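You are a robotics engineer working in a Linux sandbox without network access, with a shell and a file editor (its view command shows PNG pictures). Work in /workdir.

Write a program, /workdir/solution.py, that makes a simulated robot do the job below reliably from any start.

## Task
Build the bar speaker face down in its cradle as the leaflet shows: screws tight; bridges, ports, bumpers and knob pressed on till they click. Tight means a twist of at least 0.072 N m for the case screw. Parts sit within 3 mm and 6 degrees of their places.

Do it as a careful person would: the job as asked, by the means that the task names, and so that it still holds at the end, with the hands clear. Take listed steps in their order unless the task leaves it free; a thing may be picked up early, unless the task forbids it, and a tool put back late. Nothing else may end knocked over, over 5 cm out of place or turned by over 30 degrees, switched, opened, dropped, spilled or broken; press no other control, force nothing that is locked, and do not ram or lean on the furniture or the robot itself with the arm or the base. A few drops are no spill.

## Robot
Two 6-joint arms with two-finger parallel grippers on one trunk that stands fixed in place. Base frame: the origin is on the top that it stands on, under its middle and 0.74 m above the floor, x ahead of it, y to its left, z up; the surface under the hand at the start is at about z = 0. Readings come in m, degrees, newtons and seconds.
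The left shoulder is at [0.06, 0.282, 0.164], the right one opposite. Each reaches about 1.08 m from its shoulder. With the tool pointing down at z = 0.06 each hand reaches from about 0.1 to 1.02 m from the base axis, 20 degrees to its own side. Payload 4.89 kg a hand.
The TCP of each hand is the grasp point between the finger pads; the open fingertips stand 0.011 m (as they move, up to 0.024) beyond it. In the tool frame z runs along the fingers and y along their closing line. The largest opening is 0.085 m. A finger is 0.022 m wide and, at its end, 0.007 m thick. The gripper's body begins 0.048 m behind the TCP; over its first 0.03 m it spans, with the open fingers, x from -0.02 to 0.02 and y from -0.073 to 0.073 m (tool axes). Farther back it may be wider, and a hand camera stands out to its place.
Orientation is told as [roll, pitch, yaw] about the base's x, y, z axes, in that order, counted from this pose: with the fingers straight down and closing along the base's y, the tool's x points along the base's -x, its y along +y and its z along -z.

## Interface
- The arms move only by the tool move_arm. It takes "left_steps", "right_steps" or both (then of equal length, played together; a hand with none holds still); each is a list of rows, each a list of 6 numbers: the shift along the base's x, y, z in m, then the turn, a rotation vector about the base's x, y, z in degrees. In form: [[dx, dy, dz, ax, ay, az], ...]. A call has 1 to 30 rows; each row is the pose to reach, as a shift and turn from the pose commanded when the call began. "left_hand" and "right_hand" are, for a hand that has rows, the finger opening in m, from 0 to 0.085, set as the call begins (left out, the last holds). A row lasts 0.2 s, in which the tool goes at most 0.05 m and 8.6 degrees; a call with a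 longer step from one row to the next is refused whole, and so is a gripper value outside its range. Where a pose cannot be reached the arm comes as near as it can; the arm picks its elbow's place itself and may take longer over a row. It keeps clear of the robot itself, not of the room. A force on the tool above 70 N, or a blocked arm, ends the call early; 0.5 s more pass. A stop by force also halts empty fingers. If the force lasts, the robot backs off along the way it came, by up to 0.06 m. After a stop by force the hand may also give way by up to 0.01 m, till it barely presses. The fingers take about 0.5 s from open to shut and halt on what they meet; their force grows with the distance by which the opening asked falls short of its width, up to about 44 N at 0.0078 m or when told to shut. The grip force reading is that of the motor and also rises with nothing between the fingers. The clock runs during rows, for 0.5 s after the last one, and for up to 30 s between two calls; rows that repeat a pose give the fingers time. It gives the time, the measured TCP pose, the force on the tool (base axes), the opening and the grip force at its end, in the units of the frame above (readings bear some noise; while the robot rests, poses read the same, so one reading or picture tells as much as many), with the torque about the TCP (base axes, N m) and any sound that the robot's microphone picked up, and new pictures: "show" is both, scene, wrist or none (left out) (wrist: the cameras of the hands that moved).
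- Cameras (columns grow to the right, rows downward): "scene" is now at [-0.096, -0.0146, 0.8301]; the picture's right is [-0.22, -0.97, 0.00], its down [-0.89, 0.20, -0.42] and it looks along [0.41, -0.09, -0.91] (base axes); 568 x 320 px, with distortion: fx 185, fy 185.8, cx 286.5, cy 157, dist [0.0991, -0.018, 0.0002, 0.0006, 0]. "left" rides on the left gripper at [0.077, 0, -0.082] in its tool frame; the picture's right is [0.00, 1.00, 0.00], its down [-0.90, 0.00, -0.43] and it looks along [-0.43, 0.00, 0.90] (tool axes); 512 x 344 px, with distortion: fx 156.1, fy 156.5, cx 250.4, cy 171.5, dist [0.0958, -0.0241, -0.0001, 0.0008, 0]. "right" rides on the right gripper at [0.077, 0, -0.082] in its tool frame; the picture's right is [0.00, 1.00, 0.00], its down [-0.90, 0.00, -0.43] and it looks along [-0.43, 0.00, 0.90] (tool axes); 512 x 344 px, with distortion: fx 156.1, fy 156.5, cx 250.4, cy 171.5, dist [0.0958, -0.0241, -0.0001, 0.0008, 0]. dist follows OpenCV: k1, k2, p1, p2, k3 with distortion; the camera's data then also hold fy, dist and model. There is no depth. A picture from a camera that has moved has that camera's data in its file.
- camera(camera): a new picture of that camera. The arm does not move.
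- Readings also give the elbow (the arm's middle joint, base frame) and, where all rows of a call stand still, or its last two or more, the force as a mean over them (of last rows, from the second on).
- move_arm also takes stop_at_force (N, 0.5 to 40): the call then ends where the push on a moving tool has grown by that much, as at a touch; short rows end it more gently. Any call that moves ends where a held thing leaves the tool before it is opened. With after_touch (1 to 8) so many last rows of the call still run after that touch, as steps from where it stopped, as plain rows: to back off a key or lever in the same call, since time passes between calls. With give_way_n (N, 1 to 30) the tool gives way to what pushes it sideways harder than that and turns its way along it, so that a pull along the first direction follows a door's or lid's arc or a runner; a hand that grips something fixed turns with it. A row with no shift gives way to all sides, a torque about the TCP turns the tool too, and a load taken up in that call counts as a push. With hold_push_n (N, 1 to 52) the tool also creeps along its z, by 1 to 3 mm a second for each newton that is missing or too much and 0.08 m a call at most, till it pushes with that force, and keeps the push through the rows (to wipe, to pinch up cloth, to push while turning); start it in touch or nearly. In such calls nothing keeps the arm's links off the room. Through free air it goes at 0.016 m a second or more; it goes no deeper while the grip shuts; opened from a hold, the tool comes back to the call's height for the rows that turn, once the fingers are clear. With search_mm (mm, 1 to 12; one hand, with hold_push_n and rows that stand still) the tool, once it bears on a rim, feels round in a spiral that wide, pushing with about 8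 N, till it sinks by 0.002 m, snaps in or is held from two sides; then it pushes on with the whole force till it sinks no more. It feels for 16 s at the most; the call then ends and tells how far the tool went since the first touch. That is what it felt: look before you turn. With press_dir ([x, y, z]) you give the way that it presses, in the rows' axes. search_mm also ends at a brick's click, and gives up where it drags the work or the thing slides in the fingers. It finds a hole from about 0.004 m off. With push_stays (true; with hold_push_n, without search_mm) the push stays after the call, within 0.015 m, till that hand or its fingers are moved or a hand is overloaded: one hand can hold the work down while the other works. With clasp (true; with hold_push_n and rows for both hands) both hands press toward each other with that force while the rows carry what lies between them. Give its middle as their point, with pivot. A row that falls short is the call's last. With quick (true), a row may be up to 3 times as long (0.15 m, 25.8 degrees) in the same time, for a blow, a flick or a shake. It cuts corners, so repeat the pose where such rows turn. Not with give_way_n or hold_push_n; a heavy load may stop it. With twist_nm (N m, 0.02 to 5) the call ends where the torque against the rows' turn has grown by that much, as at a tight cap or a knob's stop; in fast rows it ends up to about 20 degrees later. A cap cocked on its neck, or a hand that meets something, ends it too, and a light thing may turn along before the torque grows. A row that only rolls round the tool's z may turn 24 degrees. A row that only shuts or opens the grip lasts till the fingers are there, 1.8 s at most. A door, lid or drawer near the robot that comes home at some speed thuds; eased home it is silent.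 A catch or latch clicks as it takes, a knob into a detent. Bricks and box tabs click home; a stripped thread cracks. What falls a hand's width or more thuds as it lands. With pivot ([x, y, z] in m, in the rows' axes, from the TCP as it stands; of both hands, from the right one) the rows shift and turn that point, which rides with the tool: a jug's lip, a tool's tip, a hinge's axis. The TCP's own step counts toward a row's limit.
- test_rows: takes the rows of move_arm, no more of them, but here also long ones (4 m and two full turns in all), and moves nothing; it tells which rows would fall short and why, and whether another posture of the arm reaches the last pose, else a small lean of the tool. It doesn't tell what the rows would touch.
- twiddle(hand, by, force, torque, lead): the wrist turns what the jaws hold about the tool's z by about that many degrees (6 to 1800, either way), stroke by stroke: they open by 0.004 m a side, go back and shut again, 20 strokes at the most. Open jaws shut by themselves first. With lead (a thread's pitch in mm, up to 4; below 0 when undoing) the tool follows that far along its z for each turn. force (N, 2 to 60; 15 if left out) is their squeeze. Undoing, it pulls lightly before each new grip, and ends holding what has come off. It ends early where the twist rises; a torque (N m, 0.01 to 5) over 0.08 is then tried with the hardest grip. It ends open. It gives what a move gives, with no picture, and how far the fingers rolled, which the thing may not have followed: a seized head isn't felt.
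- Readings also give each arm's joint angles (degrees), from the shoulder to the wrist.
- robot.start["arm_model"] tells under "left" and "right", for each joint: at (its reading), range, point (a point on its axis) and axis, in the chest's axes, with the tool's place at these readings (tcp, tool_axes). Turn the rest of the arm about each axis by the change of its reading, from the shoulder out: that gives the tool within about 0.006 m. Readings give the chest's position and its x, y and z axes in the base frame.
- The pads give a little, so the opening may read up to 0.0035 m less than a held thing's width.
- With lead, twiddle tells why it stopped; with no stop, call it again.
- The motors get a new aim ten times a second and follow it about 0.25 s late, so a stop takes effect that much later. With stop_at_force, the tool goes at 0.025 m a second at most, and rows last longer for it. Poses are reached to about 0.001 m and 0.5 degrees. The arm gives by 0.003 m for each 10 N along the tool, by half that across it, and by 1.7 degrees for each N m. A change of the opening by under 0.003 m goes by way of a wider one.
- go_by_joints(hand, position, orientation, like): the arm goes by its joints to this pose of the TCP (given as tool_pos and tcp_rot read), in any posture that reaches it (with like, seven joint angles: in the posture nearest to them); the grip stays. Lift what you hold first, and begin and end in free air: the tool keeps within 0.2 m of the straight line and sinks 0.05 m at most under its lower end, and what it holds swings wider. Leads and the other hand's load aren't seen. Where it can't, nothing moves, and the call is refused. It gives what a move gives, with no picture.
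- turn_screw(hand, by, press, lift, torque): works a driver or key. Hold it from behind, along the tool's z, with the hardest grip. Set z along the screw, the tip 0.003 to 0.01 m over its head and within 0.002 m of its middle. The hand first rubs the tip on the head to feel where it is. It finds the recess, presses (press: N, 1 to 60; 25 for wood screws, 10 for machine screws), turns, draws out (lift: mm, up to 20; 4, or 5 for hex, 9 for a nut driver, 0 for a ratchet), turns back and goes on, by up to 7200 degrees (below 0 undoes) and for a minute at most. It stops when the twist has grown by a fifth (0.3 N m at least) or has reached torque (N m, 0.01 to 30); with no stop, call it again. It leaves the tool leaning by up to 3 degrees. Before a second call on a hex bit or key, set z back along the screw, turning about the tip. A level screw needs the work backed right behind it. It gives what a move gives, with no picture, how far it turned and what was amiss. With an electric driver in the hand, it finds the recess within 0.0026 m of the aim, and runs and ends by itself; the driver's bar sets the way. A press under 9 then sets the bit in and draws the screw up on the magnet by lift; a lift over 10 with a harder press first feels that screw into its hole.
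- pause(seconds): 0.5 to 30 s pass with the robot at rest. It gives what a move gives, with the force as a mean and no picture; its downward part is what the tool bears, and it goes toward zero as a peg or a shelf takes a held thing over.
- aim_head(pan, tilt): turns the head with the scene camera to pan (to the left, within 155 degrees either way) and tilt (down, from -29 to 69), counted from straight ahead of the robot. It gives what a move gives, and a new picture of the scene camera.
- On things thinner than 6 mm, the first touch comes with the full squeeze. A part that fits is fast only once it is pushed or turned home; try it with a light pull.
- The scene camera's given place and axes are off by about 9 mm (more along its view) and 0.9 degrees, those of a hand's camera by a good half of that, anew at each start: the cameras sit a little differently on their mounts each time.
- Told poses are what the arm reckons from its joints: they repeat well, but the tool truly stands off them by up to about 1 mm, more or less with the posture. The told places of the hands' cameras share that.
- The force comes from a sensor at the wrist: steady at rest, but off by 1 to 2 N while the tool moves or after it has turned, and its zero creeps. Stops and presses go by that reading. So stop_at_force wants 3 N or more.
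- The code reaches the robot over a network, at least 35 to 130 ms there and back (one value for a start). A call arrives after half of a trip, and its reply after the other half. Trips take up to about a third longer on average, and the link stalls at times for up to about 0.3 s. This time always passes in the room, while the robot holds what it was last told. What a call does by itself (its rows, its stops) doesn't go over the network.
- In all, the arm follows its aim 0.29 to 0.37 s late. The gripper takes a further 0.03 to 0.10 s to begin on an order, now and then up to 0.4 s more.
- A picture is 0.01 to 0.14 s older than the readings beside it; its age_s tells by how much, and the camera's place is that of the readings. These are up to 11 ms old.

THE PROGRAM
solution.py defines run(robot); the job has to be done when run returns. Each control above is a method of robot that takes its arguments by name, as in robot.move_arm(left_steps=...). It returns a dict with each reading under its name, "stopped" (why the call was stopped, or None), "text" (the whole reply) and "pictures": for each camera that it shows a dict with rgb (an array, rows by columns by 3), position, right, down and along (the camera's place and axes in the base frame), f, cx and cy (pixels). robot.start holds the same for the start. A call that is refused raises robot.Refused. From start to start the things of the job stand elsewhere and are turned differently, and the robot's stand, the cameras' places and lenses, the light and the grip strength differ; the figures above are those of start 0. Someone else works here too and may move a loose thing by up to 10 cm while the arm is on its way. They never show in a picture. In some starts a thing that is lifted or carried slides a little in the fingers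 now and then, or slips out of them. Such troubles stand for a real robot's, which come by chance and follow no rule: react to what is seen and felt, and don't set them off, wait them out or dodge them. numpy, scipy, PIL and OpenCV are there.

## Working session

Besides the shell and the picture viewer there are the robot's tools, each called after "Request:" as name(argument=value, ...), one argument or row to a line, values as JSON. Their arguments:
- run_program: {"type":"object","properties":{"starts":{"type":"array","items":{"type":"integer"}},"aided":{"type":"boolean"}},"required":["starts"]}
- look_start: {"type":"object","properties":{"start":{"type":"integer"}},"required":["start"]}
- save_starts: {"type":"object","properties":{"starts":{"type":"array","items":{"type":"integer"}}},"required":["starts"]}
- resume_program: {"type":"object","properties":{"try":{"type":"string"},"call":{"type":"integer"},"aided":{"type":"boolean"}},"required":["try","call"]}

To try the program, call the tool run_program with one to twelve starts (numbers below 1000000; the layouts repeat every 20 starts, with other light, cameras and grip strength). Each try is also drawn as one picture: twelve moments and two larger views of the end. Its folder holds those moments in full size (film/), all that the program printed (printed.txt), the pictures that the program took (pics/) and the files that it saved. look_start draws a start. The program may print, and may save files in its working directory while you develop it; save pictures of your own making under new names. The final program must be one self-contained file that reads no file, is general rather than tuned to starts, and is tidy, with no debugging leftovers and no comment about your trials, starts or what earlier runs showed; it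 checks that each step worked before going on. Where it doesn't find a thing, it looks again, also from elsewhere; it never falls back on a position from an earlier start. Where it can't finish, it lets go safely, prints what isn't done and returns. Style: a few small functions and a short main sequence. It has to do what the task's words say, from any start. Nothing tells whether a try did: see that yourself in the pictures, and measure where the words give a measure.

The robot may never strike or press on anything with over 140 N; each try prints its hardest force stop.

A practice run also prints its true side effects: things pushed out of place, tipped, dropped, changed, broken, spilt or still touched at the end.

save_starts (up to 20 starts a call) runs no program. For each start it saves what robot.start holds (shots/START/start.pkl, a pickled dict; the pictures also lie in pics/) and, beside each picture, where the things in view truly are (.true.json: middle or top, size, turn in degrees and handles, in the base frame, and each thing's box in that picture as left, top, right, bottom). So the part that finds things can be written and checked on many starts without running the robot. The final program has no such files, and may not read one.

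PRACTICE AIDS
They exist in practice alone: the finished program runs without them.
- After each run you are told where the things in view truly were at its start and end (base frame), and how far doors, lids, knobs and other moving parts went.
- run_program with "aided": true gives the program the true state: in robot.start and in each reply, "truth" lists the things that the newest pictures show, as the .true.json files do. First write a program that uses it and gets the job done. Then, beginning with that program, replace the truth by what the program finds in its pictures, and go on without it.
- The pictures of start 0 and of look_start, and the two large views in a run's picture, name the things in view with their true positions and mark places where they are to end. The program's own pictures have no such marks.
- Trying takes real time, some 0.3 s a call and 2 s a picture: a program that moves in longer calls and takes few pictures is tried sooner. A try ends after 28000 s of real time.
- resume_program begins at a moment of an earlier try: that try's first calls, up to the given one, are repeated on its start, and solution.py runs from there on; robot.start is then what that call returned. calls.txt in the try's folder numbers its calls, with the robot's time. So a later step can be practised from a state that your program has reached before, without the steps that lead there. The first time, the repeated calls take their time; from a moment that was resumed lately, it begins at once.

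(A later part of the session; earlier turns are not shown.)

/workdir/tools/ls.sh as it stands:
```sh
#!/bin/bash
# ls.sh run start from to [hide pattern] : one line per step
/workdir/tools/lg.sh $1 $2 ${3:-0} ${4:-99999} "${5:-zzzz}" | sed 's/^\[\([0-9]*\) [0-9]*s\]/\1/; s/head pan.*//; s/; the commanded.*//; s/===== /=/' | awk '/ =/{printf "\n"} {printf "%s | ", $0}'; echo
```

Request:
run_program(
  starts=[141,142],
  aided=true,
)

```text
start 141: the program ran to its end; ended at 1190 s after 806 calls; force stops 0; side effects: none; picture: runs/037_start141/film.png
truly, at the start (base frame, m): front housing middle [0.447, -0.067, 0.022], turned -90.0 degrees; steel mesh disc middle [0.148, 0.169, 0.003], turned 139.0 degrees; bar driver middle [0.346, 0.443, 0.012], turned -96.0 degrees; steel mesh disc middle [0.132, 0.285, 0.003], turned -19.0 degrees; bar driver middle [0.657, 0.248, 0.012], turned 95.0 degrees; blue cell pack middle [0.298, 0.197, 0.01], turned 84.0 degrees; sound board middle [0.368, 0.212, 0.024], turned -11.0 degrees; rear shell middle [0.37, -0.37, 0.019], turned 0.0 degrees; driver bridge middle [0.473, 0.177, 0.004], turned 129.0 degrees; driver bridge middle [0.217, 0.196, 0.004], turned -85.0 degrees; case screw middle [0.318, -0.483, 0.01], turned -7.0 degrees; bass port middle [0.232, 0.324, 0.011], turned 102.0 degrees; rubber bumper middle [0.384, 0.311, 0.006], turned 11.0 degrees; bass port middle [0.136, 0.031, 0.011], turned -107.0 degrees; rubber bumper middle [0.334, 0.338, 0.006], turned 109.0 degrees; ribbed knob middle [0.536, 0.263, 0.008], turned -14.0 degrees
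truly, at the end (base frame, m): front housing middle [0.29, -0.08, 0.034], turned -90.0 degrees; bar driver middle [0.29, 0.032, 0.033], turned 144.0 degrees; steel mesh disc middle [0.132, 0.285, 0.003], turned -19.0 degrees; bar driver middle [0.423, 0.108, 0.012], turned 71.0 degrees; blue cell pack middle [0.29, -0.051, 0.025], turned 90.0 degrees; sound board middle [0.291, -0.118, 0.045], turned -90.0 degrees; rear shell middle [0.29, -0.08, 0.055], turned -90.0 degrees; driver bridge middle [0.29, 0.032, 0.05], turned 90.0 degrees; driver bridge middle [0.29, -0.192, 0.05], turned -90.0 degrees; case screw middle [0.011, -0.295, 0.01], turned 40.0 degrees; case screw middle [0.189, -0.124, 0.01], turned -13.0 degrees; bass port middle [0.232, 0.324, 0.011], turned 102.0 degrees; rubber bumper middle [0.384, 0.311, 0.006], turned 11.0 degrees; bass port middle [0.136, 0.031, 0.011], turned -107.0 degrees; rubber bumper middle [0.334, 0.338, 0.006], turned 109.0 degrees; ribbed knob middle [0.536, 0.263, 0.008], turned -14.0 degrees

start 142: the program ran to its end; ended at 1010 s after 682 calls; force stops 0; side effects: none; picture: runs/037_start142/film.png
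truly, at the start (base frame, m): front housing middle [0.383, -0.15, 0.022], turned -97.0 degrees; steel mesh disc middle [0.106, 0.064, 0.003], turned -83.0 degrees; bar driver middle [0.086, -0.122, 0.012], turned 67.0 degrees; bar driver middle [0.239, 0.211, 0.012], turned -90.0 degrees; blue cell pack middle [0.342, 0.149, 0.01], turned -95.0 degrees; sound board middle [0.34, 0.259, 0.024], turned 174.0 degrees; rear shell middle [0.382, -0.446, 0.019], turned 180.0 degrees; driver bridge middle [0.629, 0.149, 0.004], turned -132.0 degrees; driver bridge middle [0.477, 0.161, 0.004], turned 110.0 degrees; bass port middle [0.183, 0.392, 0.011], turned -98.0 degrees; rubber bumper middle [0.255, 0.307, 0.006], turned 166.0 degrees; bass port middle [0.07, 0.2, 0.011], turned 37.0 degrees; rubber bumper middle [0.28, 0.118, 0.006], turned -142.0 degrees; ribbed knob middle [0.245, 0.38, 0.008], turned 32.0 degrees; leaflet middle [0.57, -0.141, 0.133], turned -93.0 degrees; cross screwdriver middle [0.343, -0.552, 0.015], turned 13.0 degrees
truly, at the end (base frame, m): front housing middle [0.24, -0.13, 0.034], turned -90.0 degrees; bar driver middle [0.24, -0.018, 0.033], turned 92.0 degrees; blue cell pack middle [0.24, -0.1, 0.025], turned -90.0 degrees; sound board middle [0.24, -0.168, 0.045], turned -90.0 degrees; rear shell middle [0.24, -0.129, 0.055], turned -90.0 degrees; driver bridge middle [0.24, -0.242, 0.05], turned 90.0 degrees; driver bridge middle [0.24, -0.018, 0.05], turned 90.0 degrees; case screw middle [0.071, -0.241, 0.01], turned -171.0 degrees; bass port middle [0.183, 0.392, 0.011], turned -98.0 degrees; rubber bumper middle [0.255, 0.307, 0.006], turned 166.0 degrees; bass port middle [0.07, 0.2, 0.011], turned 37.0 degrees; rubber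 bumper middle [0.28, 0.118, 0.006], turned -142.0 degrees; ribbed knob middle [0.245, 0.38, 0.008], turned 32.0 degrees; medium coil middle [0.23, -1.025, 0.011], turned -90.0 degrees; large coil middle [0.23, -1.1, 0.014], turned -90.0 degrees
```

```bash
cd /workdir && cat tools/lg.sh tools/ev.sh; for s in 141 142; do tools/ls.sh 037 $s 100 9999 'seen\|rim\|calib\|half\|at seat\|in hand\|touch\|hold '; done; cut -d' ' -f1 /tmp/t17.txt | sort | uniq -c; grep -E "^(BAD|FALSE)" /tmp/t17.txt
```

```text
#!/bin/bash
# lg.sh run start [from_call to_call] [grep -v pattern]
awk -v a=${3:-0} -v b=${4:-99999} '{n=substr($1,2)+0; if(n>=a&&n<=b)print}' /workdir/runs/$1_start$2/log.txt | grep -v "calibrated\|^\[.*\] \[(\|${5:-zzzz}" | sed 's/array//g; s/  */ /g; s/\[ /[/g; s/ \]/]/g; s/ ,/,/g; s/, / /g; s/(\[/[/g; s/\])/]/g' | cut -c1-220
#!/bin/bash
# ev.sh run [starts] : the events of note
r=$1; shift
for d in $(if [ -z "$1" ]; then ls -d /workdir/runs/${r}_start*; else for s in "$@"; do echo /workdir/runs/${r}_start$s; done; fi); do s=${d##*start}; echo "## $s"
/workdir/tools/lg.sh $r $s | sed 's/^\[\([0-9]*\) [0-9]*s\]/\1/; s/TROUBLE the /!/; s/ is not where it was/ gone/; s/ arm stopped: stopped in row//; s/ ([a-z]* hand): the//; s/; the commanded.*//; s/ (the readings.*//; s/ on the tool passed its limit at//; s/held thing left the tool/slip/' | awk '/=====/{k=$4; next} /!|TROUBLE|LOST|MISSED|MET|press|peck|survey|set aside|CRASH|Error|twist|NOTE/{ if (k!=l) printf "\n<%s> ", k; l=k; printf "%s | ", $0}' | sed '/^$/d; s/peck [0-9.]* [0-9.]* /p/g'; echo; done

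107 =install front housing | 116 gripped 42.8 18.6 | 128 top 0.2 0 | 130 NOTE done [(290 -80 34 0)] | 
130 =spoil mesh disc -100 | 139 gripped 54.7 13.0 | 146 set aside [425.48 110.56] Lie(tilt=-100 spin=90) | 170 TRUE [('steel mesh disc' [414. 81. 3.] 180)] | 170 identify mesh disc [415. 82. 3.] 4 score 0.64 [414.8 81.1 3.] tilt 0 | 
170 =install mesh disc | 179 gripped 55.2 12.6 | 192 pressed 15 4.3 | 192 top 4.3 0 | 198 TROUBLE the mesh disc does not sit in its place | 
198 =install mesh disc | 198 LOST mesh disc [414.81 81.12] [290.41 32.62 48.4] 49.9 | 223 TRUE [('steel mesh disc' [289. 32. 18.] 180)] | 223 identify mesh disc [291. 33. 29.] 4 score 0.68 [290.1 32.1 17.8] tilt 2 | 232 gripped 63.9 22.1 | 233 MISSED | 257 TRUE [('steel mesh disc' [288. 33. 18.] 180)] | 257 identify mesh disc [287. 34. 30.] 4 score 0.74 [289.3 33.3 17.7] tilt 3 | 257 TROUBLE the mesh disc is not where it was | 
257 =install mesh disc | 267 gripped 63.9 21.3 | 268 MISSED | 292 TRUE [('steel mesh disc' [289. 33. 18.] 180)] | 292 identify mesh disc [288. 34. 29.] 4 score 0.73 [290.2 33.5 17.8] tilt 2 | 292 TROUBLE the mesh disc is not where it was | 292 NOTE GAVE UP the mesh disc is not where it was | 293 NOTE done [(289 33 18 180) (132 285 3 0)] | 
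293 =spoil mesh disc -100 | 301 MET SOMETHING 69.2 0.1 | 302 MISSED | 326 TRUE [('steel mesh disc' [290. 32. 18.] 180)] | 326 identify mesh disc [288. 32. 29.] 4 score 0.70 [290.8 32.1 17.8] tilt 2 | 326 TROUBLE the mesh disc is not where it was | 
326 =install mesh disc | 335 gripped 63.9 22.1 | 336 MISSED | 360 TRUE [('steel mesh disc' [290. 32. 18.] 180)] | 360 identify mesh disc [289. 34. 30.] 4 score 0.61 [291.3 33.4 17.9] tilt 2 | 360 TROUBLE the mesh disc is not where it was | 
360 =install mesh disc | 373 gripped 63.9 21.6 | 374 MISSED | 398 TRUE [('steel mesh disc' [291. 34. 18.] 180)] | 398 identify mesh disc [290. 34. 29.] 4 score 0.54 [291.4 35. 18.5] tilt 176 | 398 TROUBLE the mesh disc is not where it was | 
398 =install mesh disc | 406 MET SOMETHING 69.2 0.0 | 407 MISSED | 431 TRUE [('steel mesh disc' [291. 32. 18.] 180)] | 431 identify mesh disc [290. 32. 29.] 4 score 0.62 [291. 32.7 18.] tilt 2 | 431 TROUBLE the mesh disc is not where it was | 431 NOTE GAVE UP the mesh disc is not where it was | 432 NOTE done [(291 32 18 180) (132 285 3 0)] | 
432 =install driver | 445 gripped 35.7 13.0 | 457 top 0.1 0 | 459 NOTE done [(290 32 33 0) (657 248 12 0)] | 
459 =install driver | 468 gripped 35.7 13.4 | 482 top -4.5 0 | 488 TROUBLE the driver does not sit in its place | 
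488 =install driver | 494 set aside [424. 108.] Lie(tilt=0 spin=90) | 503 gripped 35.7 13.6 | 515 top -4.2 0 | 521 TROUBLE the driver does not sit in its place | 
521 =install driver | 527 set aside [424. 108.] Lie(tilt=0 spin=90) | 536 gripped 35.2 13.2 | 548 top -4.4 0 | 554 TROUBLE the driver does not sit in its place | 554 NOTE GAVE UP the driver does not sit in its place | 560 set aside [424. 108.] Lie(tilt=0 spin=90) | 561 NOTE done [(290 32 33 0) (423 108 12 0)] | 
561 =spoil bridge -100 | 574 gripped 16.3 14.8 | 583 set aside [424. -231.94] Lie(tilt=-100 spin=0) | 611 TRUE [('driver bridge' [424. -187. 4.] 180)] | 611 identify bridge [424. -186. 4.] 4 score 0.88 [424.4 -186.5 4.] tilt 0 | 
611 =install bridge | 620 gripped 16.1 14.6 | 632 top 0.5 1 | 634 NOTE done [(291 32 50 180) (217 196 4 0)] | 
634 =install bridge | 647 gripped 16.1 14.8 | 659 top 0.2 1 | 661 NOTE done [(290 32 50 180) (290 -192 50 0)] | 
661 =spoil sound board -100 | 669 MET SOMETHING 62.1 0.1 | 670 MISSED | 696 TRUE [('sound board' [368. 212. 24.] 0)] | 696 identify sound board [368. 212. 1.] 4 score 1.11 [368.7 212. 0.8] tilt 0 | 696 TROUBLE the sound board is not where it was | 
696 =install sound board | 705 gripped 20.0 17.0 | 717 top 0.1 0 | 719 NOTE done [(290 -118 45 0)] | 
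719 =spoil cell pack -81 | 728 gripped 70.4 21.6 | 729 MISSED | 753 TRUE [('blue cell pack' [297. 197. 10.] 0)] | 753 identify cell pack [297. 198. 10.] 4 score 1.18 [297.8 197.8 9.5] tilt 0 | 753 TROUBLE the cell pack is not where it was | 
753 =install cell pack | 762 gripped 36.8 16.9 | 774 top 0.0 0 | 776 NOTE done [(290 -51 25 0)] | 
776 =install rear shell | 789 gripped 40.0 17.7 | 801 top 0.5 0 | 803 NOTE done [(290 -80 55 0)] | 
102 gripped 43.2 23.5 | 114 top 0.6 0 | 116 NOTE done [(240 -130 34 0)] | 
116 =spoil mesh disc -100 | 116 survey for mesh disc left 0 | 125 TRUE [('steel mesh disc' [106. 64. 3.] 0)] | 125 identify mesh disc [106. 64. 3.] 3 score 0.77 [106.2 63.5 3.] tilt 0 | 134 gripped 55.2 16.5 | 141 set aside [377.48 350.56] Lie(tilt=-100 spin=90) | 165 TRUE [('steel mesh disc' [364. 325. 3.] 180)] | 165 identify mesh disc [364. 326. 3.] 4 score 0.69 [364.7 325.7 3.] tilt 180 | 
165 =install mesh disc | 174 gripped 55.2 15.8 | 181 set aside [374.52 345.44] Lie(tilt=80 spin=90) | 205 TRUE [('steel mesh disc' [366. 327. 3.] 0)] | 205 identify mesh disc [366. 327. 3.] 4 score 0.88 [367. 327.9 3.] tilt 0 | 214 gripped 54.7 13.6 | 226 top 1.0 0 | 228 NOTE done [(240 -17 18 0)] | 
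228 =spoil mesh disc -100 | 228 survey for mesh disc left 0 | 228 survey for mesh disc left 12 | 263 TRUE [('driver bridge' [629. 149. 4.] 0)] | 263 identify mesh disc AS bridge [627. 159. 5.] 3 score 0.81 [628.9 149.3 4.] tilt 0 | 272 TRUE [('ribbed knob' [245. 380. 8.] 0)] | 272 identify mesh disc AS knob [246. 381. 12.] 3 score 0.58 [245.5 381. 7.] tilt 0 | 287 TRUE [('steel mesh disc' [91. 297. 3.] 0)] | 287 identify mesh disc [90. 298. 3.] 5 score 0.60 [90.6 297.5 3.] tilt 0 | 296 gripped 55.2 16.9 | 303 set aside [377.48 350.56] Lie(tilt=-100 spin=90) | 327 TRUE [('steel mesh disc' [359. 325. 3.] 180)] | 327 identify mesh disc [359. 325. 3.] 4 score 0.69 [359.9 325.8 3.] tilt 180 | 
327 =install mesh disc | 336 gripped 55.2 16.0 | 343 set aside [374.52 345.44] Lie(tilt=80 spin=90) | 367 TRUE [('steel mesh disc' [363. 322. 3.] 0)] | 367 identify mesh disc [363. 322. 3.] 4 score 0.82 [364. 322.6 3.] tilt 0 | 396 TRUE [('steel mesh disc' [452. 338. 3.] 0)] | 396 identify mesh disc [453. 338. 3.] 4 score 0.86 [453.3 338.7 3.] tilt 0 | 396 TROUBLE the mesh disc is not where it was | 
396 =install mesh disc | 405 gripped 55.2 16.5 | 417 top 1.1 0 | 419 NOTE done [(240 -17 18 0) (240 -242 18 0)] | 
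419 =install driver | 432 gripped 36.0 22.0 | 444 top -0.2 0 | 446 NOTE done [(240 -17 33 0) (239 211 12 0)] | 
446 =install driver | 459 gripped 36.0 21.7 | 471 top 0.8 0 | 473 NOTE done [(240 -17 33 0) (240 -242 33 0)] | 
473 =spoil bridge -100 | 473 TROUBLE the bridge is out of reach | 
473 =install bridge | 482 gripped 16.0 22.7 | 494 top 0.8 1 | 496 NOTE done [(629 149 4 0) (239 -18 50 0)] | 
496 =install bridge | 505 gripped 16.3 23.0 | 512 set aside [376. 348.] Lie(tilt=0 spin=90) | 521 gripped 16.0 18.6 | 533 top 0.9 1 | 535 NOTE done [(240 -242 50 0) (239 -18 50 0)] | 
535 =spoil sound board -100 | 544 gripped 57.9 16.6 | 547 TROUBLE the left arm stopped: stopped in row 8 (left hand): the held thing left the tool | 547 LOST sound board [339.67 259.37] [350.93 254.68 124.4] 50.9 | 572 TRUE [('sound board' [342. 234. 24.] 0)] | 572 identify sound board [341. 235. 1.] 4 score 1.01 [342.1 235. 0.8] tilt 0 | 
572 =install sound board | 581 gripped 20.0 21.4 | 593 top 0.7 0 | 595 NOTE done [(240 -168 45 0)] | 
595 =spoil cell pack -81 | 604 gripped 70.4 28.0 | 605 MISSED | 629 TRUE [('blue cell pack' [341. 150. 10.] 0)] | 629 identify cell pack [340. 151. 10.] 4 score 1.15 [341.1 150.4 9.5] tilt 0 | 629 TROUBLE the cell pack is not where it was | 
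629 =install cell pack | 638 gripped 36.8 21.7 | 650 top 0.5 0 | 652 NOTE done [(240 -100 25 0)] | 
652 =install rear shell | 665 gripped 40.0 22.9 | 677 top -0.2 0 | 679 NOTE done [(240 -129 55 0)] | 
     10 BAD
     13 FALSE
    107 no
    105 ok
BAD 027 113:724 bumpe 12 65 0.55 (0.53) e1 t17 5s
FALSE 028 111:313 screw 0.13
FALSE 028 111:1139 screw 0.14
FALSE 028 111:1267 screw 0.23
FALSE 029 118:516 knob 0.04
FALSE 029 118:557 knob 0.69
FALSE 030 137:562 mesh  -0.08
BAD 034 140:493 sound 36 98 0.01 (-0.13) e4 t1 24s
BAD 034 140:652 sound 36 98 0.02 (-0.15) e10 t23 24s
BAD 034 140:664 sound 36 98 0.22 (0.13) e6 t0 24s
BAD 034 150:316 mesh  18 0 0.56 (0.39) e7 t0 [0.52 0.41 0.13 0.59] 3s
FALSE 034 150:644 drive 0.47
FALSE 034 151:1702 knob 0.47
FALSE 034 151:1741 knob 0.53
BAD 034 157:200 mesh  3 0 0.52 (0.52) e1 t0 [-0.02  0.1   0.17  0.17  0.2 ] 4s
BAD 034 157:707 bumpe 9 0 0.60 (0.54) e3 t0 3s
BAD 034 157:728 bumpe 9 0 0.57 (0.51) e3 t0 3s
FALSE 034 157:1117 port 0.69
BAD 034 158:237 mesh  34 158 0.34 (0.20) e1 t135 [0.12 0.12 0.12] 3s
FALSE 034 158:323 mesh  -0.02
FALSE 034 158:475 mesh  -0.07
FALSE 034 158:1161 drive 0.22
BAD 034 159:288 mesh  33 24 0.00 (-0.26) e3 t1 [0.09 0.41] 4s
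```

```bash
cd /workdir && ls && cat build.sh && wc -l src/* && cat src/10_geometry* src/20_kinds* src/30_view*
```

```text
build.sh
dev
pics
runs
shots
solution.py
src
start0
tools
v
#!/bin/bash
# build.sh dev/eX.py : development build;  build.sh : final build
cd /workdir
if [ -n "$1" ]; then cat src/[1-9]*.py dev/hook.py $1 > solution.py; else cat src/[1-9]*.py | grep -v '^ *log(' > solution.py; fi
python -c "import solution"; wc -l solution.py
  195 src/10_geometry.py
  162 src/20_kinds.py
  201 src/30_view.py
  185 src/35_find.py
  124 src/37_strays.py
  163 src/40_arm.py
   90 src/50_bench.py
  186 src/60_worker.py
  221 src/70_handling.py
  197 src/80_build.py
   39 src/90_main.py
 1763 total
"""Builds the bar speaker in its cradle, in the order of the leaflet.

Lengths are in mm, angles in degrees, and poses are 4 x 4 matrices in the base frame.
"""
import itertools
import re
from collections import namedtuple
from dataclasses import dataclass, replace
from functools import cache, cached_property

import cv2
import numpy as np
from numpy.lib.stride_tricks import sliding_window_view
from scipy.ndimage import binary_opening, gaussian_filter1d
from scipy.spatial import cKDTree
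from scipy.spatial.distance import cdist
from scipy.spatial.transform import Rotation

cv2.setNumThreads(1)


class Trouble(Exception):
    """A step did not work out."""


# ---------------------------------------------------------------- geometry

def frame(x=0.0, y=0.0, z=0.0, roll=0.0, pitch=0.0, yaw=0.0):
    pose = np.eye(4)
    pose[:3, :3] = Rotation.from_euler("xyz", [roll, pitch, yaw], degrees=True).as_matrix()
    pose[:3, 3] = x, y, z
    return pose


def angles(pose):
    """Roll, pitch and yaw."""
    return np.degrees([np.arctan2(pose[2, 1], pose[2, 2]), -np.arcsin(np.clip(pose[2, 0], -1, 1)),
                       np.arctan2(pose[1, 0], pose[0, 0])])


def tilt(pose):
    return np.degrees(np.arccos(np.clip(pose[2, 2], -1, 1)))


def is_toppled(pose):
    return tilt(pose) > 55


def wrap(angle, period=360):
    return (angle + period / 2) % period - period / 2


def raised(pose, height):
    return frame(z=height) @ pose


def at_height(pose, z):
    return raised(pose, z - pose[2, 3])


def turned(pose, yaw):
    """Turned about the upright through its origin."""
    return frame(*pose[:3, 3], yaw=yaw) @ frame(*-pose[:3, 3]) @ pose


def apply(pose, points):
    return np.asarray(points, float) @ pose[:3, :3].T + pose[:3, 3]


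def apart(a, b):
    """Level distance between two poses."""
    return np.linalg.norm(a[:2, 3] - b[:2, 3])


def unit(vectors):
    return vectors / (np.linalg.norm(vectors, axis=-1, keepdims=True) + 1e-12)


inverse = np.linalg.inv

# An upright box, or a cylinder of diameter `length` where there is no width.
Solid = namedtuple("Solid", "x y bottom top length width", defaults=[None])


def grown(s, by):
    return Solid(s.x, s.y, s.bottom - by, s.top + by, s.length + 2 * by, s.width and s.width + 2 * by)


def distance(solids, points):
    """Roughly how far the points are from the nearest solid; below zero inside it."""
    nearest = np.full(points.shape[:-1], np.inf)
    for s in solids:
        x, y, z = points[..., 0] - s.x, points[..., 1] - s.y, points[..., 2]
        if s.width is None:
            side = np.hypot(x, y) - s.length / 2
        else:
            side = np.maximum(abs(x) - s.length / 2, abs(y) - s.width / 2)
        nearest = np.minimum(nearest, np.maximum(side, np.maximum(s.bottom - z, z - s.top)))
    return nearest


def balls(points):
    """Balls are rows of x, y, z and radius."""
    return np.c_[points, np.zeros(len(points))]


def gap_between(a, b):
    """The least gap between two sets of balls."""
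    return np.min(cdist(a[:, :3], b[:, :3]) - a[:, 3:] - b[:, 3])


def pierced(solids, points, eye, behind=False):
    """Whether a solid lies on the way from each point to the eye, or also behind the point."""
    rays = eye - points + 1e-9
    hit = np.zeros(len(points), bool)
    for s in solids:
        origins = points - (s.x, s.y, (s.bottom + s.top) / 2)
        half = np.array([s.length, s.width or s.length, s.top - s.bottom]) / 2
        low, high = (-half - origins) / rays, (half - origins) / rays
        enter, leave = np.minimum(low, high).max(1), np.maximum(low, high).min(1)
        if s.width is None:
            square = np.sum(rays[:, :2] ** 2, 1)
            middle = -np.sum(origins[:, :2] * rays[:, :2], 1) / square
            chord = np.sqrt(np.maximum(middle ** 2 - (np.sum(origins[:, :2] ** 2, 1) - half[0] ** 2) / square, 0))
            enter, leave = np.maximum(enter, middle - chord), np.minimum(leave, middle + chord)
        hit |= (leave > enter) & (enter < 1) & (behind | (leave > 0))
    return hit


# Edges are rows of a point and its tangent.

def line(a, b):
    a, b = np.array(a, float), np.array(b, float)
    count = int(2 * np.sqrt(np.linalg.norm(b - a))) + 1
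    return np.c_[a + (np.arange(count)[:, None] + 0.5) / count * (b - a), np.tile(unit(b - a), (count, 1))]


def ring(x, y, z, diameter):
    a = np.linspace(0, 2 * np.pi, int(np.clip(diameter, 10, 24)) * 2, endpoint=False)
    return np.c_[x + diameter / 2 * np.cos(a), y + diameter / 2 * np.sin(a), z + 0 * a, -np.sin(a), np.cos(a), 0 * a]


def corners(x, y, length, width):
    return [(x + i * length / 2, y + j * width / 2) for i, j in ((-1, -1), (1, -1), (1, 1), (-1, 1))]


def rectangle(x, y, z, length, width):
    points = [(*corner, z) for corner in corners(x, y, length, width)]
    return [line(points[i - 1], points[i]) for i in range(4)]


def edges_of(s, eye):
    """The edges of a solid, for a cylinder with the two sides that bound it as the eye sees it."""
    if s.width is None:
        centre = np.array([s.x, s.y])
        toward = eye[:2] - centre
        spread = np.arccos(min(1, s.length / 2 / (np.linalg.norm(toward) + 1e-9)))
        feet = [centre + s.length / 2 * np.array([np.cos(a), np.sin(a)])
                for a in np.arctan2(toward[1], toward[0]) + np.array([-spread, spread])]
        level = [ring(s.x, s.y, z, s.length) for z in (s.bottom, s.top)]
    else:
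        feet = corners(s.x, s.y, s.length, s.width)
        level = rectangle(s.x, s.y, s.bottom, s.length, s.width) + rectangle(s.x, s.y, s.top, s.length, s.width)
    return level + [line((*foot, s.bottom), (*foot, s.top)) for foot in feet]


def wireframe(solids):
    return np.vstack([edge for s in solids for edge in edges_of(s, np.array([1e4, 0, 0]))])


def skeleton(solids):
    """Points along the edges of the solids."""
    return wireframe(solids)[:, :3]


def tippings(step, steepest):
    """Turns that tip the z axis all ways, about a step apart."""
    return [frame(pitch=tipped, yaw=yaw) for tipped in range(0, min(steepest, 180) + 1, step)
            for yaw in np.linspace(0, 360, int(360 / step * np.sin(np.radians(tipped))) + 1, endpoint=False)]


def normals(edges, eye):
    """Across the edges and across the line of sight."""
    return unit(np.cross(edges[:, 3:], eye - edges[:, :3]))


def silhouette(solids, eye):
    """Points on the outline that the eye sees, and their outward normals."""
    edges = np.vstack([edge for s in solids for edge in edges_of(s, eye)])
    edges = edges[abs(np.sum(edges[:, 3:] * unit(eye - edges[:, :3]), 1)) < 0.95]
    points, across = edges[:, :3], normals(edges, eye)
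    inner, outer = (pierced(solids, points + side * 0.1 * across, eye, behind=True) for side in (-1, 1))
    return points[inner != outer], (across * np.where(inner, 1, -1)[:, None])[inner != outer]


# ---------------------------------------------------------------- the things
# Each has its origin under its middle and stands as it is built in.

MAT, GREEN, ORANGE, BLUE, WOOD, DARK, GREY, HIDDEN = range(8)

# Where the fingertips go, the hand's yaw, the width between the pads, how poor a grip it is,
# and whether the part can be built in from it.
Grip = namedtuple("Grip", "x y tip yaw width cost final", defaults=[0, True])

# How a part lies: spun about its own axis, then tipped over.
Lie = namedtuple("Lie", "tilt spin", defaults=[90])
UPRIGHT, ON_SIDE, UPSIDE_DOWN = Lie(0), Lie(90), Lie(180)


@dataclass(eq=False)
class Kind:
    name: str
    body: list
    outline: list = ()      # solids whose silhouette shows well
    marks: list = ()        # other edges that show well
    vague: list = ()        # solids around whatever spoils those edges
    spots: tuple = ()       # points that differ in colour from a second set; on a green thing they are greener
    faint: float = 0.08     # a contrast of those spots that tells nothing
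    colours: tuple = (GREY,)
    proof: float = 0.95     # the score that a stray one needs, so that nothing else of its colour is taken for it
    shade: float = 0.3      # how much brightness counts against hue at its edges
    period: int = 0         # the turn after which it looks the same; 0 if it is round
    grips: list = ()
    leans: tuple = (0, 20, 32, 45, 60, -18)     # of a hand that grips it
    spare: float = 14.0     # how much wider than it the fingers come
    squeeze: float = 7.0    # and how much narrower they are told to shut
    toppled: tuple = ()     # how else it may come to lie
    roll: float = 81.0      # by how much a hand can right it in one go

    @cached_property
    def points(self):
        return skeleton(self.body)

    @cached_property
    def size(self):
        return max(s.length for s in self.body)

    @cached_property
    def waist(self):
        """The middle of its widest part."""
        return next(np.array([0, 0, (s.bottom + s.top) / 2]) for s in self.body if s.length == self.size)

    def resting(self, place, yaw, lie):
        """Its pose with the waist over this place of what it rests on, and the top tipped toward the yaw."""
        pose = frame(pitch=lie.tilt, yaw=yaw) @ frame(*-self.waist, yaw=lie.spin)
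        return frame(*place) @ raised(pose, -apply(pose, self.points)[:, 2].min())


@dataclass(eq=False)
class Thing:
    kind: Kind
    pose: np.ndarray
    sure: bool = True       # not so a part that was only seen from afar, and dimly or at a new place

    @property
    def middle(self):
        return apply(self.pose, self.kind.waist)


def gap_to(things, points):
    """How far each of the points is from the nearest of the things."""
    gaps = [distance(t.kind.body, apply(inverse(t.pose), points)) for t in things]
    return np.min(gaps, 0) if gaps else np.full(np.shape(points)[:-1], np.inf)


def rings(places, z, diameter):
    return [ring(x, y, z, diameter) for x, y in places]


def dots(edges):
    return np.vstack(edges)[:, :3]


def cell_ribs(*rows):
    return dots([line((a, side * y, 6.5), (b, side * y, 6.5))
                 for a, b in ((-51, -47), (-13, -6)) for y in rows for side in (-1, 1)])


DRIVER_PLACES = [(-112, 0), (112, 0)]
SCREW_PLACES = corners(0, 0, 320.8, 70.4)
PORT_PLACES = [(-78, 25), (78, 25)]
BUMPER_PLACES = [(-123, 0), (123, 0)]
KNOB_PLACE = (48, -12)

CRADLE_PLATE = Solid(0, 0, 0, 11.3, 379, 124)
CRADLE_STOPS = [Solid(x, y, 11, 35, 44, 15) for x, y in corners(0, 0, 240, 106)] + [Solid(x, 0, 11, 35, 15, 44) for x in (-178, 178)]
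CRADLE_TABS = [s for side in (-1, 1) for s in (Solid(202 * side, 0, 0, 4, 26, 28), Solid(204 * side, 0, 4, 9, 11))]
CRADLE = Kind("cradle", [CRADLE_PLATE] + CRADLE_STOPS + CRADLE_TABS, [CRADLE_PLATE], vague=CRADLE_STOPS + CRADLE_TABS, period=180)

LEAFLET = Kind("leaflet", [Solid(0, 0.15 * z, z - 11, z + 11, 420, 193 - 0.72 * z) for z in range(0, 265, 22)],
               marks=[line((-210, -96.5, 1), (210, -96.5, 1))] + [line((x, -96, 0), (x, 39, 265)) for x in (-210, 210)],
               period=360)

POSTS = [Solid(x, y, 0, 43, 11) for x, y in SCREW_PLACES] + [Solid(x, 0, 0, 39, 8) for x in (-152, -72, 72, 152)]
WALLS = [s for side in (-1, 1) for s in (Solid(0, 43.7 * side, 0, 23.4, 340, 2.6), Solid(168.7 * side, 0, 0, 23.4, 2.6, 90))]
HOUSING = Kind("front housing", [Solid(0, 0, 0, 1.2, 340, 90)] + WALLS + POSTS,
               [Solid(0, 0, 0.4, 23.4, 339.7, 90)], rings(DRIVER_PLACES, 1, 47.1),
               vague=[grown(s, 1) for s in POSTS], spots=(cell_ribs(20.4), cell_ribs(12, 28)), colours=(DARK, GREY), period=360,
               grips=[grip for yaw in (0, 180) for grip in (Grip(-5, 0, 3.3, yaw, 43), Grip(0, -43.7, 8, yaw, 2.7, 25),
                                                           Grip(0, 43.7, 8, yaw, 2.7, 25))],
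               leans=(0,), spare=7, squeeze=9, toppled=(ON_SIDE, Lie(-90)))

SHELL_BOX, HUMP = Solid(0, 0, 0.4, 22.3, 339.8, 89.7), Solid(-16, 0, 22, 38, 57, 40)
SHELL = Kind("rear shell", [SHELL_BOX, HUMP], [SHELL_BOX],
             rings(PORT_PLACES, 22.1, 18.8) + rings([KNOB_PLACE], 22.1, 10.2) + rings(SCREW_PLACES, 22.1, 5.1),
             vague=[HUMP], spots=(dots(rings(PORT_PLACES, 22, 10)), dots(rings(PORT_PLACES, 22, 30))), period=360,
             grips=[Grip(-5, 0, 24.5, yaw, 40) for yaw in (0, 180)], leans=(0,), squeeze=9, toppled=(ON_SIDE, Lie(-90)))

MESH = Kind("mesh disc", [Solid(0, 0, 0, 6, 55)], marks=[ring(0, 0, 6, 55.4)],
            grips=[Grip(0, 0, 1, 0, 55)], leans=(0, 20, 32, 45, -18), squeeze=5.5, toppled=(UPSIDE_DOWN,), roll=100)

DRIVER = Kind("driver", [Solid(0, 0, 0, 6, 55), Solid(0, 0, 6, 22, 36), Solid(0, 0, 22, 24, 33.9)],
              marks=[ring(0, 0, 24, 33.9), ring(0, 0, 6, 55)],
              spots=(dots([ring(0, 0, 18.5, 36.5)]), dots([ring(0, 0, 24, 20)])), grips=[Grip(0, 0, 14, 0, 36)],
              toppled=(Lie(120), UPSIDE_DOWN))

BRIDGE = Kind("bridge", [Solid(0, 0, 0, 8, 94, 16)], marks=rectangle(0, 0, 8, 94, 16.1) + rings([(-40, 0), (40, 0)], 8, 5),
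              period=180, grips=[Grip(x, 0, 1.2, 0, 16, x / 4, x == 0) for x in (0, 26, 38)], toppled=(ON_SIDE,))

BOARD_FITTINGS = [Solid(-11, 6, 1, 19.5, 18, 20), Solid(10, -12, 1, 14, 14, 14), Solid(10, -12, 14, 48, 6)]
BOARD = Kind("sound board", [Solid(0, 0, 0, 1.6, 48, 58)] + BOARD_FITTINGS,
             marks=rectangle(0, 0, 1.6, 48, 58) + [ring(10, -12, 48, 6)], vague=[grown(s, 1.5) for s in BOARD_FITTINGS[:2]],
             spots=(dots([ring(10, -12, 14, 11)]), dots([ring(-11, 6, 19.5, 10)])), colours=(GREEN,), proof=0.45, period=360,
             grips=[Grip(-13, 6, 6, yaw, 20) for yaw in (0, 180)] + [Grip(10, -12, 24, yaw, 6, 0, False) for yaw in range(0, 360, 20)],
             toppled=tuple(Lie(110, spin) for spin in range(0, 360, 90)))

CELL = Kind("cell pack", [Solid(0, 0, 0, 19, 65, 37)], [Solid(0, 0, 5, 15.4, 63.4, 36)],
            vague=[Solid(x, y, 0, 19, 8) for x, y in corners(0, 0, 63, 36)], colours=(BLUE,), proof=0.6, period=180,
            spots=(dots([line((-12, y, 19), (12, y, 19)) for y in (-8, -5, 5, 8)]), dots([line((x, -9, 19), (x, 9, 19)) for x in (-21, 21)])),
            grips=[Grip(0, 0, 5, 0, 37), Grip(12, 0, 3, 0, 37, 6, False), Grip(0, 0, 3, 90, 65, 6, False)],
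            toppled=(ON_SIDE, UPSIDE_DOWN))

SCREW = Kind("screw", [Solid(0, 0, 0, 16, 4), Solid(0, 0, 16, 20, 8.6)], marks=[ring(0, 0, 19.8, 8.2)], shade=0.1, proof=0.6,
             grips=[Grip(x, 0, 9, 0, 9, abs(x)) for x in (0, 6, -6)] + [Grip(4, 0, 2, 0, 9, 10, False)], toppled=(Lie(81), UPSIDE_DOWN))

BORE = dots([ring(0, 0, 0, 2.5)]), dots([ring(0, 0, 0, 10)])

BUMPER_BODY = [Solid(0, 0, 0, 6, 18.4), Solid(0, 0, 6, 11, 19.2), Solid(0, 0, 11, 12, 17)]
BUMPER = Kind("bumper", BUMPER_BODY, BUMPER_BODY, spots=BORE, faint=0.3, colours=(ORANGE,), proof=0.8,
              grips=[Grip(0, 0, 2, 0, 20)], toppled=(ON_SIDE, UPSIDE_DOWN))

PORT_BODY = [Solid(0, 0, 0, 14, 17), Solid(0, 0, 14, 22, 26.3)]
PORT = Kind("port", PORT_BODY, PORT_BODY, [ring(0, 0, 22, 13.8)], colours=(DARK, GREY),
            spots=(dots([ring(0, 0, 22, 9)]), dots([ring(0, 0, 22, 20)])),
            grips=[Grip(0, 0, 15.5, 0, 27), Grip(2, 0, 3, 0, 27, 10, False)], toppled=(Lie(73), UPSIDE_DOWN))

KNOB = Kind("knob", [Solid(0, 0, 0, 14, 26), Solid(0, 0, 14, 15, 24.2)], marks=[ring(0, 0, 14.8, 24.2)],
            spots=BORE, faint=0.3, grips=[Grip(0, 0, 1.5, 0, 26)], toppled=(ON_SIDE, UPSIDE_DOWN))

MAST = [Solid(-3, 0, 0, 85, 96), Solid(-20, 0, 85, 105, 190, 58), Solid(-30, 0, 100, 800, 100, 60)]
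STAND = MAST + [Solid(60, y, 0, 100, 152) for y in (-420, 420)]
COLLARS = [Solid(60, y, 36, 75, 204) for y in (-420, 420)]      # around the arms' feet; parts can lie under them

HALVES = [HOUSING, SHELL]
SMALL_PARTS = [MESH, DRIVER, BRIDGE, BOARD, CELL, BUMPER, PORT, KNOB]


# ---------------------------------------------------------------- pictures

FINGER = [(0, 6, 8), (6, 11, 11), (11, 38, 14.5)]       # its thickness between two heights above its tip


def fingertip(gap):
    """How far the fingertips stand beyond the TCP."""
    return np.interp(gap, [0, 20, 40, 55, 70, 85], [24.3, 24.3, 22.9, 20.6, 16.8, 11.0])


def gripper_solids(gap):
    tip = -fingertip(gap)
    solids = [Solid(0, 0, tip + 58, 100, 40, 120 + gap * 0.3)]
    for side in (-1, 1):
        solids += [Solid(0, side * (gap + thick) / 2, tip + low, tip + high, 22, thick) for low, high, thick in FINGER]
        solids += [Solid(0, side * (gap / 2 + 12), tip + 38, tip + 58, 30, 32)]
    return solids


def sample(image, pixels):
    pixels = np.asarray(pixels, np.float32)
    flat = pixels.reshape(len(pixels), -1, 2)
    values = cv2.remap(image, flat, None, cv2.INTER_CUBIC, borderMode=cv2.BORDER_REPLICATE)
    return values.reshape(pixels.shape[:-1] + image.shape[2:])


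class View:
    """A picture of a hand camera, with where that camera and its hand were."""

    def __init__(self, picture, mount, hand, gap):
        self.rgb = np.asarray(picture["rgb"], np.float32)
        self.focus = np.array([picture["f"], picture["fy"]])
        self.centre = np.array([picture["cx"], picture["cy"]])
        self.distortion = np.array(picture["dist"], float)
        self.pose, self.hand, self.gap = hand @ mount, hand, gap

    @property
    def eye(self):
        return self.pose[:3, 3]

    def project(self, points):
        local = (points - self.eye) @ self.pose[:3, :3]
        depth = np.maximum(local[..., 2], 1e-3)
        x, y = local[..., 0] / depth, local[..., 1] / depth
        k1, k2, p1, p2, k3 = self.distortion
        r = np.minimum(x * x + y * y, 3.5)
        gain = 1 + r * (k1 + r * (k2 + r * k3)) + 2 * np.clip(p1 * y + p2 * x, -0.1, 0.1)
        return np.clip(np.stack([x * gain + p2 * r, y * gain + p1 * r], -1) * self.focus + self.centre, -3e3, 3e3)

    def on_level(self, pixels, z):
        """Where the rays of these pixels meet the height z."""
        flat = cv2.undistortPointsIter((np.reshape(pixels, (-1, 1, 2)) - self.centre) / self.focus, np.eye(3),
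                                       self.distortion, None, None, (cv2.TERM_CRITERIA_COUNT, 20, 0))[:, 0]
        rays = np.c_[flat, np.ones(len(flat))] @ self.pose[:3, :3].T
        return self.eye + rays * (z - self.eye[2]) / np.minimum(rays[:, 2:], -0.01)

    def filled_by(self, solids, pose):
        mask = np.zeros(self.rgb.shape[:2], np.uint8)
        for solid in solids:
            pixels = self.project(apply(pose, skeleton([solid])))
            cv2.fillConvexPoly(mask, cv2.convexHull(np.int32(pixels.round())), 1)
        return mask > 0

    @cached_property
    def clear(self):
        """The part of the picture that is off its rim and covered by neither the gripper nor the robot's stand."""
        pixels = np.moveaxis(np.indices(self.rgb.shape[:2])[::-1], 0, -1)
        coarse = pixels[1::3, 1::3]
        stand = pierced(STAND, self.on_level(coarse, 0), self.eye).reshape(coarse.shape[:2])
        inner = np.linalg.norm(pixels - self.centre, axis=-1) < 1.62 * self.focus[0]
        inner &= cv2.resize(np.uint8(stand), inner.shape[::-1]) == 0
        mask = np.uint8(inner & ~self.filled_by(gripper_solids(self.gap), self.hand))
        return cv2.erode(mask, np.ones((5, 5)), borderValue=0) > 0

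    @cached_property
    def mat_colour(self):
        """Found by a test that a warm or a cool cast does not upset."""
        pixels = cv2.blur(self.rgb, (4, 4))[::4, ::4]
        r, g, b = np.log(np.moveaxis(pixels, -1, 0) + 1)
        green = pixels[(2 * g - r - b > 0.2) & (abs(r - b) < 0.33) & (g > r - 0.04) & (pixels[..., 1] > 50)]
        return np.median(green, 0) if len(green) else np.full(3, 128.0)

    @cached_property
    def tones(self):
        """How green, how warm and how light each pixel is, with the mat as the measure."""
        r, g, b = np.moveaxis(cv2.GaussianBlur(self.rgb, (0, 0), 0.9) / self.mat_colour * (135, 165, 140), -1, 0)
        total = r + g + b
        return np.float32([(2 * g - r - b) / (total + 45), (r - b) / (total + 45), total / 440])

    @cached_property
    def colours(self):
        green, warm, light = self.tones
        return np.select([~self.clear, warm < -0.22, (warm > 0.25) & (abs(green + 0.11) < 0.08), warm > 0.09,
                          green > 0.18, light < 0.26, green < 0.07],
                         [HIDDEN, BLUE, ORANGE, WOOD, GREEN, DARK, GREY], MAT).astype(np.uint8)

    @cached_property
    def grain(self):
        """For each pixel a complex number: how clear an edge is there, and twice the angle of its normal."""
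        down, right = np.gradient(cv2.GaussianBlur(np.log(self.rgb + 30), (0, 0), 1.2), axis=(0, 1))
        grain = np.mean((right + 1j * down) ** 2, -1)
        return np.complex64(self.clear * grain / (abs(grain) + 0.02 ** 2))

    def under(self, image, points):
        """What an image of the picture's size holds at these points."""
        columns, rows = np.clip(self.project(points).round(), 0, np.array(image.shape[1::-1]) - 1).astype(int).T
        return image[rows.T, columns.T]

    def sees(self, points):
        return self.under(self.clear, points)

    def across(self, points, outward):
        """The pixels of edge points, and the directions across the edges in the picture."""
        pixels = self.project(points)
        along = self.project(points + 0.1 * unit(np.cross(self.eye - points, outward))) - pixels
        return pixels, unit(np.c_[-along[:, 1], along[:, 0]])

    def find_edges(self, points, outward, reach, shade):
        """The clearest edge within reach of each point: its pixel, its normal and its contrast."""
        pixels, normal = self.across(points, outward)
        steps = np.arange(-reach - 2, reach + 2.1, 0.25)
        lines = pixels[:, None] + steps[:, None] * normal[:, None]
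        sideways = (normal[:, ::-1] * (0.8, -0.8))[:, None]
        colours = sum(sample(self.rgb, lines + k * sideways) for k in (-1, 0, 1)) / 3
        mat = unit(self.mat_colour)
        colours = 2 * (colours - (1 - shade) * (colours @ mat)[..., None] * mat)
        slope = 4 * np.linalg.norm(gaussian_filter1d(colours, 2.4, axis=1, order=1), axis=2)[:, 7:-7]
        before, here, after = slope[:, :-2], slope[:, 1:-1], slope[:, 2:]
        peaks = here * ((here >= before) & (here >= after))
        best = np.arange(len(points)), np.argmax(peaks * (1 - 0.6 * (steps[8:-8] / reach) ** 2), 1)
        offset = steps[8:-8][best[1]] + np.clip((before - after)[best] / np.minimum(before - 2 * here + after, -1e-6)[best], -1, 1) / 8
        return pixels + offset[:, None] * normal, normal, peaks[best]


def exposed(kind, pose, points, view):
    """Which of these points of a thing the view shows."""
    eye = apply(inverse(pose), view.eye)
    return view.sees(apply(pose, points)) & ~pierced([grown(s, -0.3) for s in kind.body], points, eye)


def covered(things, points, eye, behind=False):
    """Which points lie behind one of the things."""
    hidden = np.zeros(len(points), bool)
    for thing in things:
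        back = inverse(thing.pose)
        hidden |= pierced([grown(s, 1) for s in thing.kind.body], apply(back, points), apply(back, eye), behind)
    return hidden


def seen_edges(kind, pose, view, others=()):
    """Points on the edges of a thing that the view shows, and their normals, in the thing's frame."""
    eye = apply(inverse(pose), view.eye)
    outline = kind.body if is_toppled(pose) else kind.outline
    points, outward = silhouette(outline, eye) if outline else np.empty((2, 0, 3))
    if kind.marks:
        marks = np.vstack(kind.marks)
        marks = marks[exposed(kind, pose, marks[:, :3], view)]
        points, outward = np.vstack([points, marks[:, :3]]), np.vstack([outward, normals(marks, eye)])
    there = apply(pose, points)
    seen = view.sees(there) & ~pierced(kind.vague, points, eye, behind=True) & ~covered(others, there, view.eye)
    return points[seen], outward[seen]


Fit = namedtuple("Fit", "pose values support")      # the support is the share of the thing's edges that were found


def fit(kind, place, spread, views, reaches=(5, 3, 1.5), others=()):
    """Lays a thing on the edges in the views. place(values) gives its pose; the values start at 0 +- spread."""
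    values, spread = np.zeros(len(spread)), np.array(spread, float)
    for reach in reaches:
        pose, matches = place(values), []
        shade = Kind.shade if is_toppled(pose) else kind.shade
        for view in views:
            points, outward = seen_edges(kind, pose, view, others)
            if len(points):
                matches.append((view, points, *view.find_edges(apply(pose, points), outward @ pose[:3, :3].T, reach, shade)))
        if not matches:
            return Fit(pose, values, 0.0)

        def misses(trial):
            there = place(trial)
            return np.concatenate([np.sum((view.project(apply(there, points)) - pixels) * normal, 1)
                                   for view, points, pixels, normal, _ in matches])

        contrast = np.concatenate([match[-1] for match in matches])
        trust = contrast ** 2 / (contrast ** 2 + 6 ** 2)
        miss, change = misses(values), np.zeros(len(values))
        slopes = np.array([(misses(values + 0.01 * step) - miss) / 0.01 for step in np.eye(len(values))]).T
        for scale in np.geomspace(reach, reach / 5, 8):
            weighted = slopes.T * trust / (1 + ((miss + slopes @ change) / scale) ** 2)
            change = -np.linalg.solve(weighted @ slopes + np.diag(0.3 / spread ** 2), weighted @ miss + 0.3 * values / spread ** 2)
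        values = values + change
    support = np.mean((abs(miss + slopes @ change) < 0.47 * reach) * np.clip(contrast / 3 - 0.7, 0, 1))
    return Fit(place(values), values, support)


def fit_level(kind, pose, views, reaches=(5, 3, 1.5), others=()):
    """Fits a thing that stands at a known height."""
    return fit(kind, lambda v: frame(v[0], v[1]) @ turned(pose, v[2]), [5, 5, 5], views, reaches, others)
```

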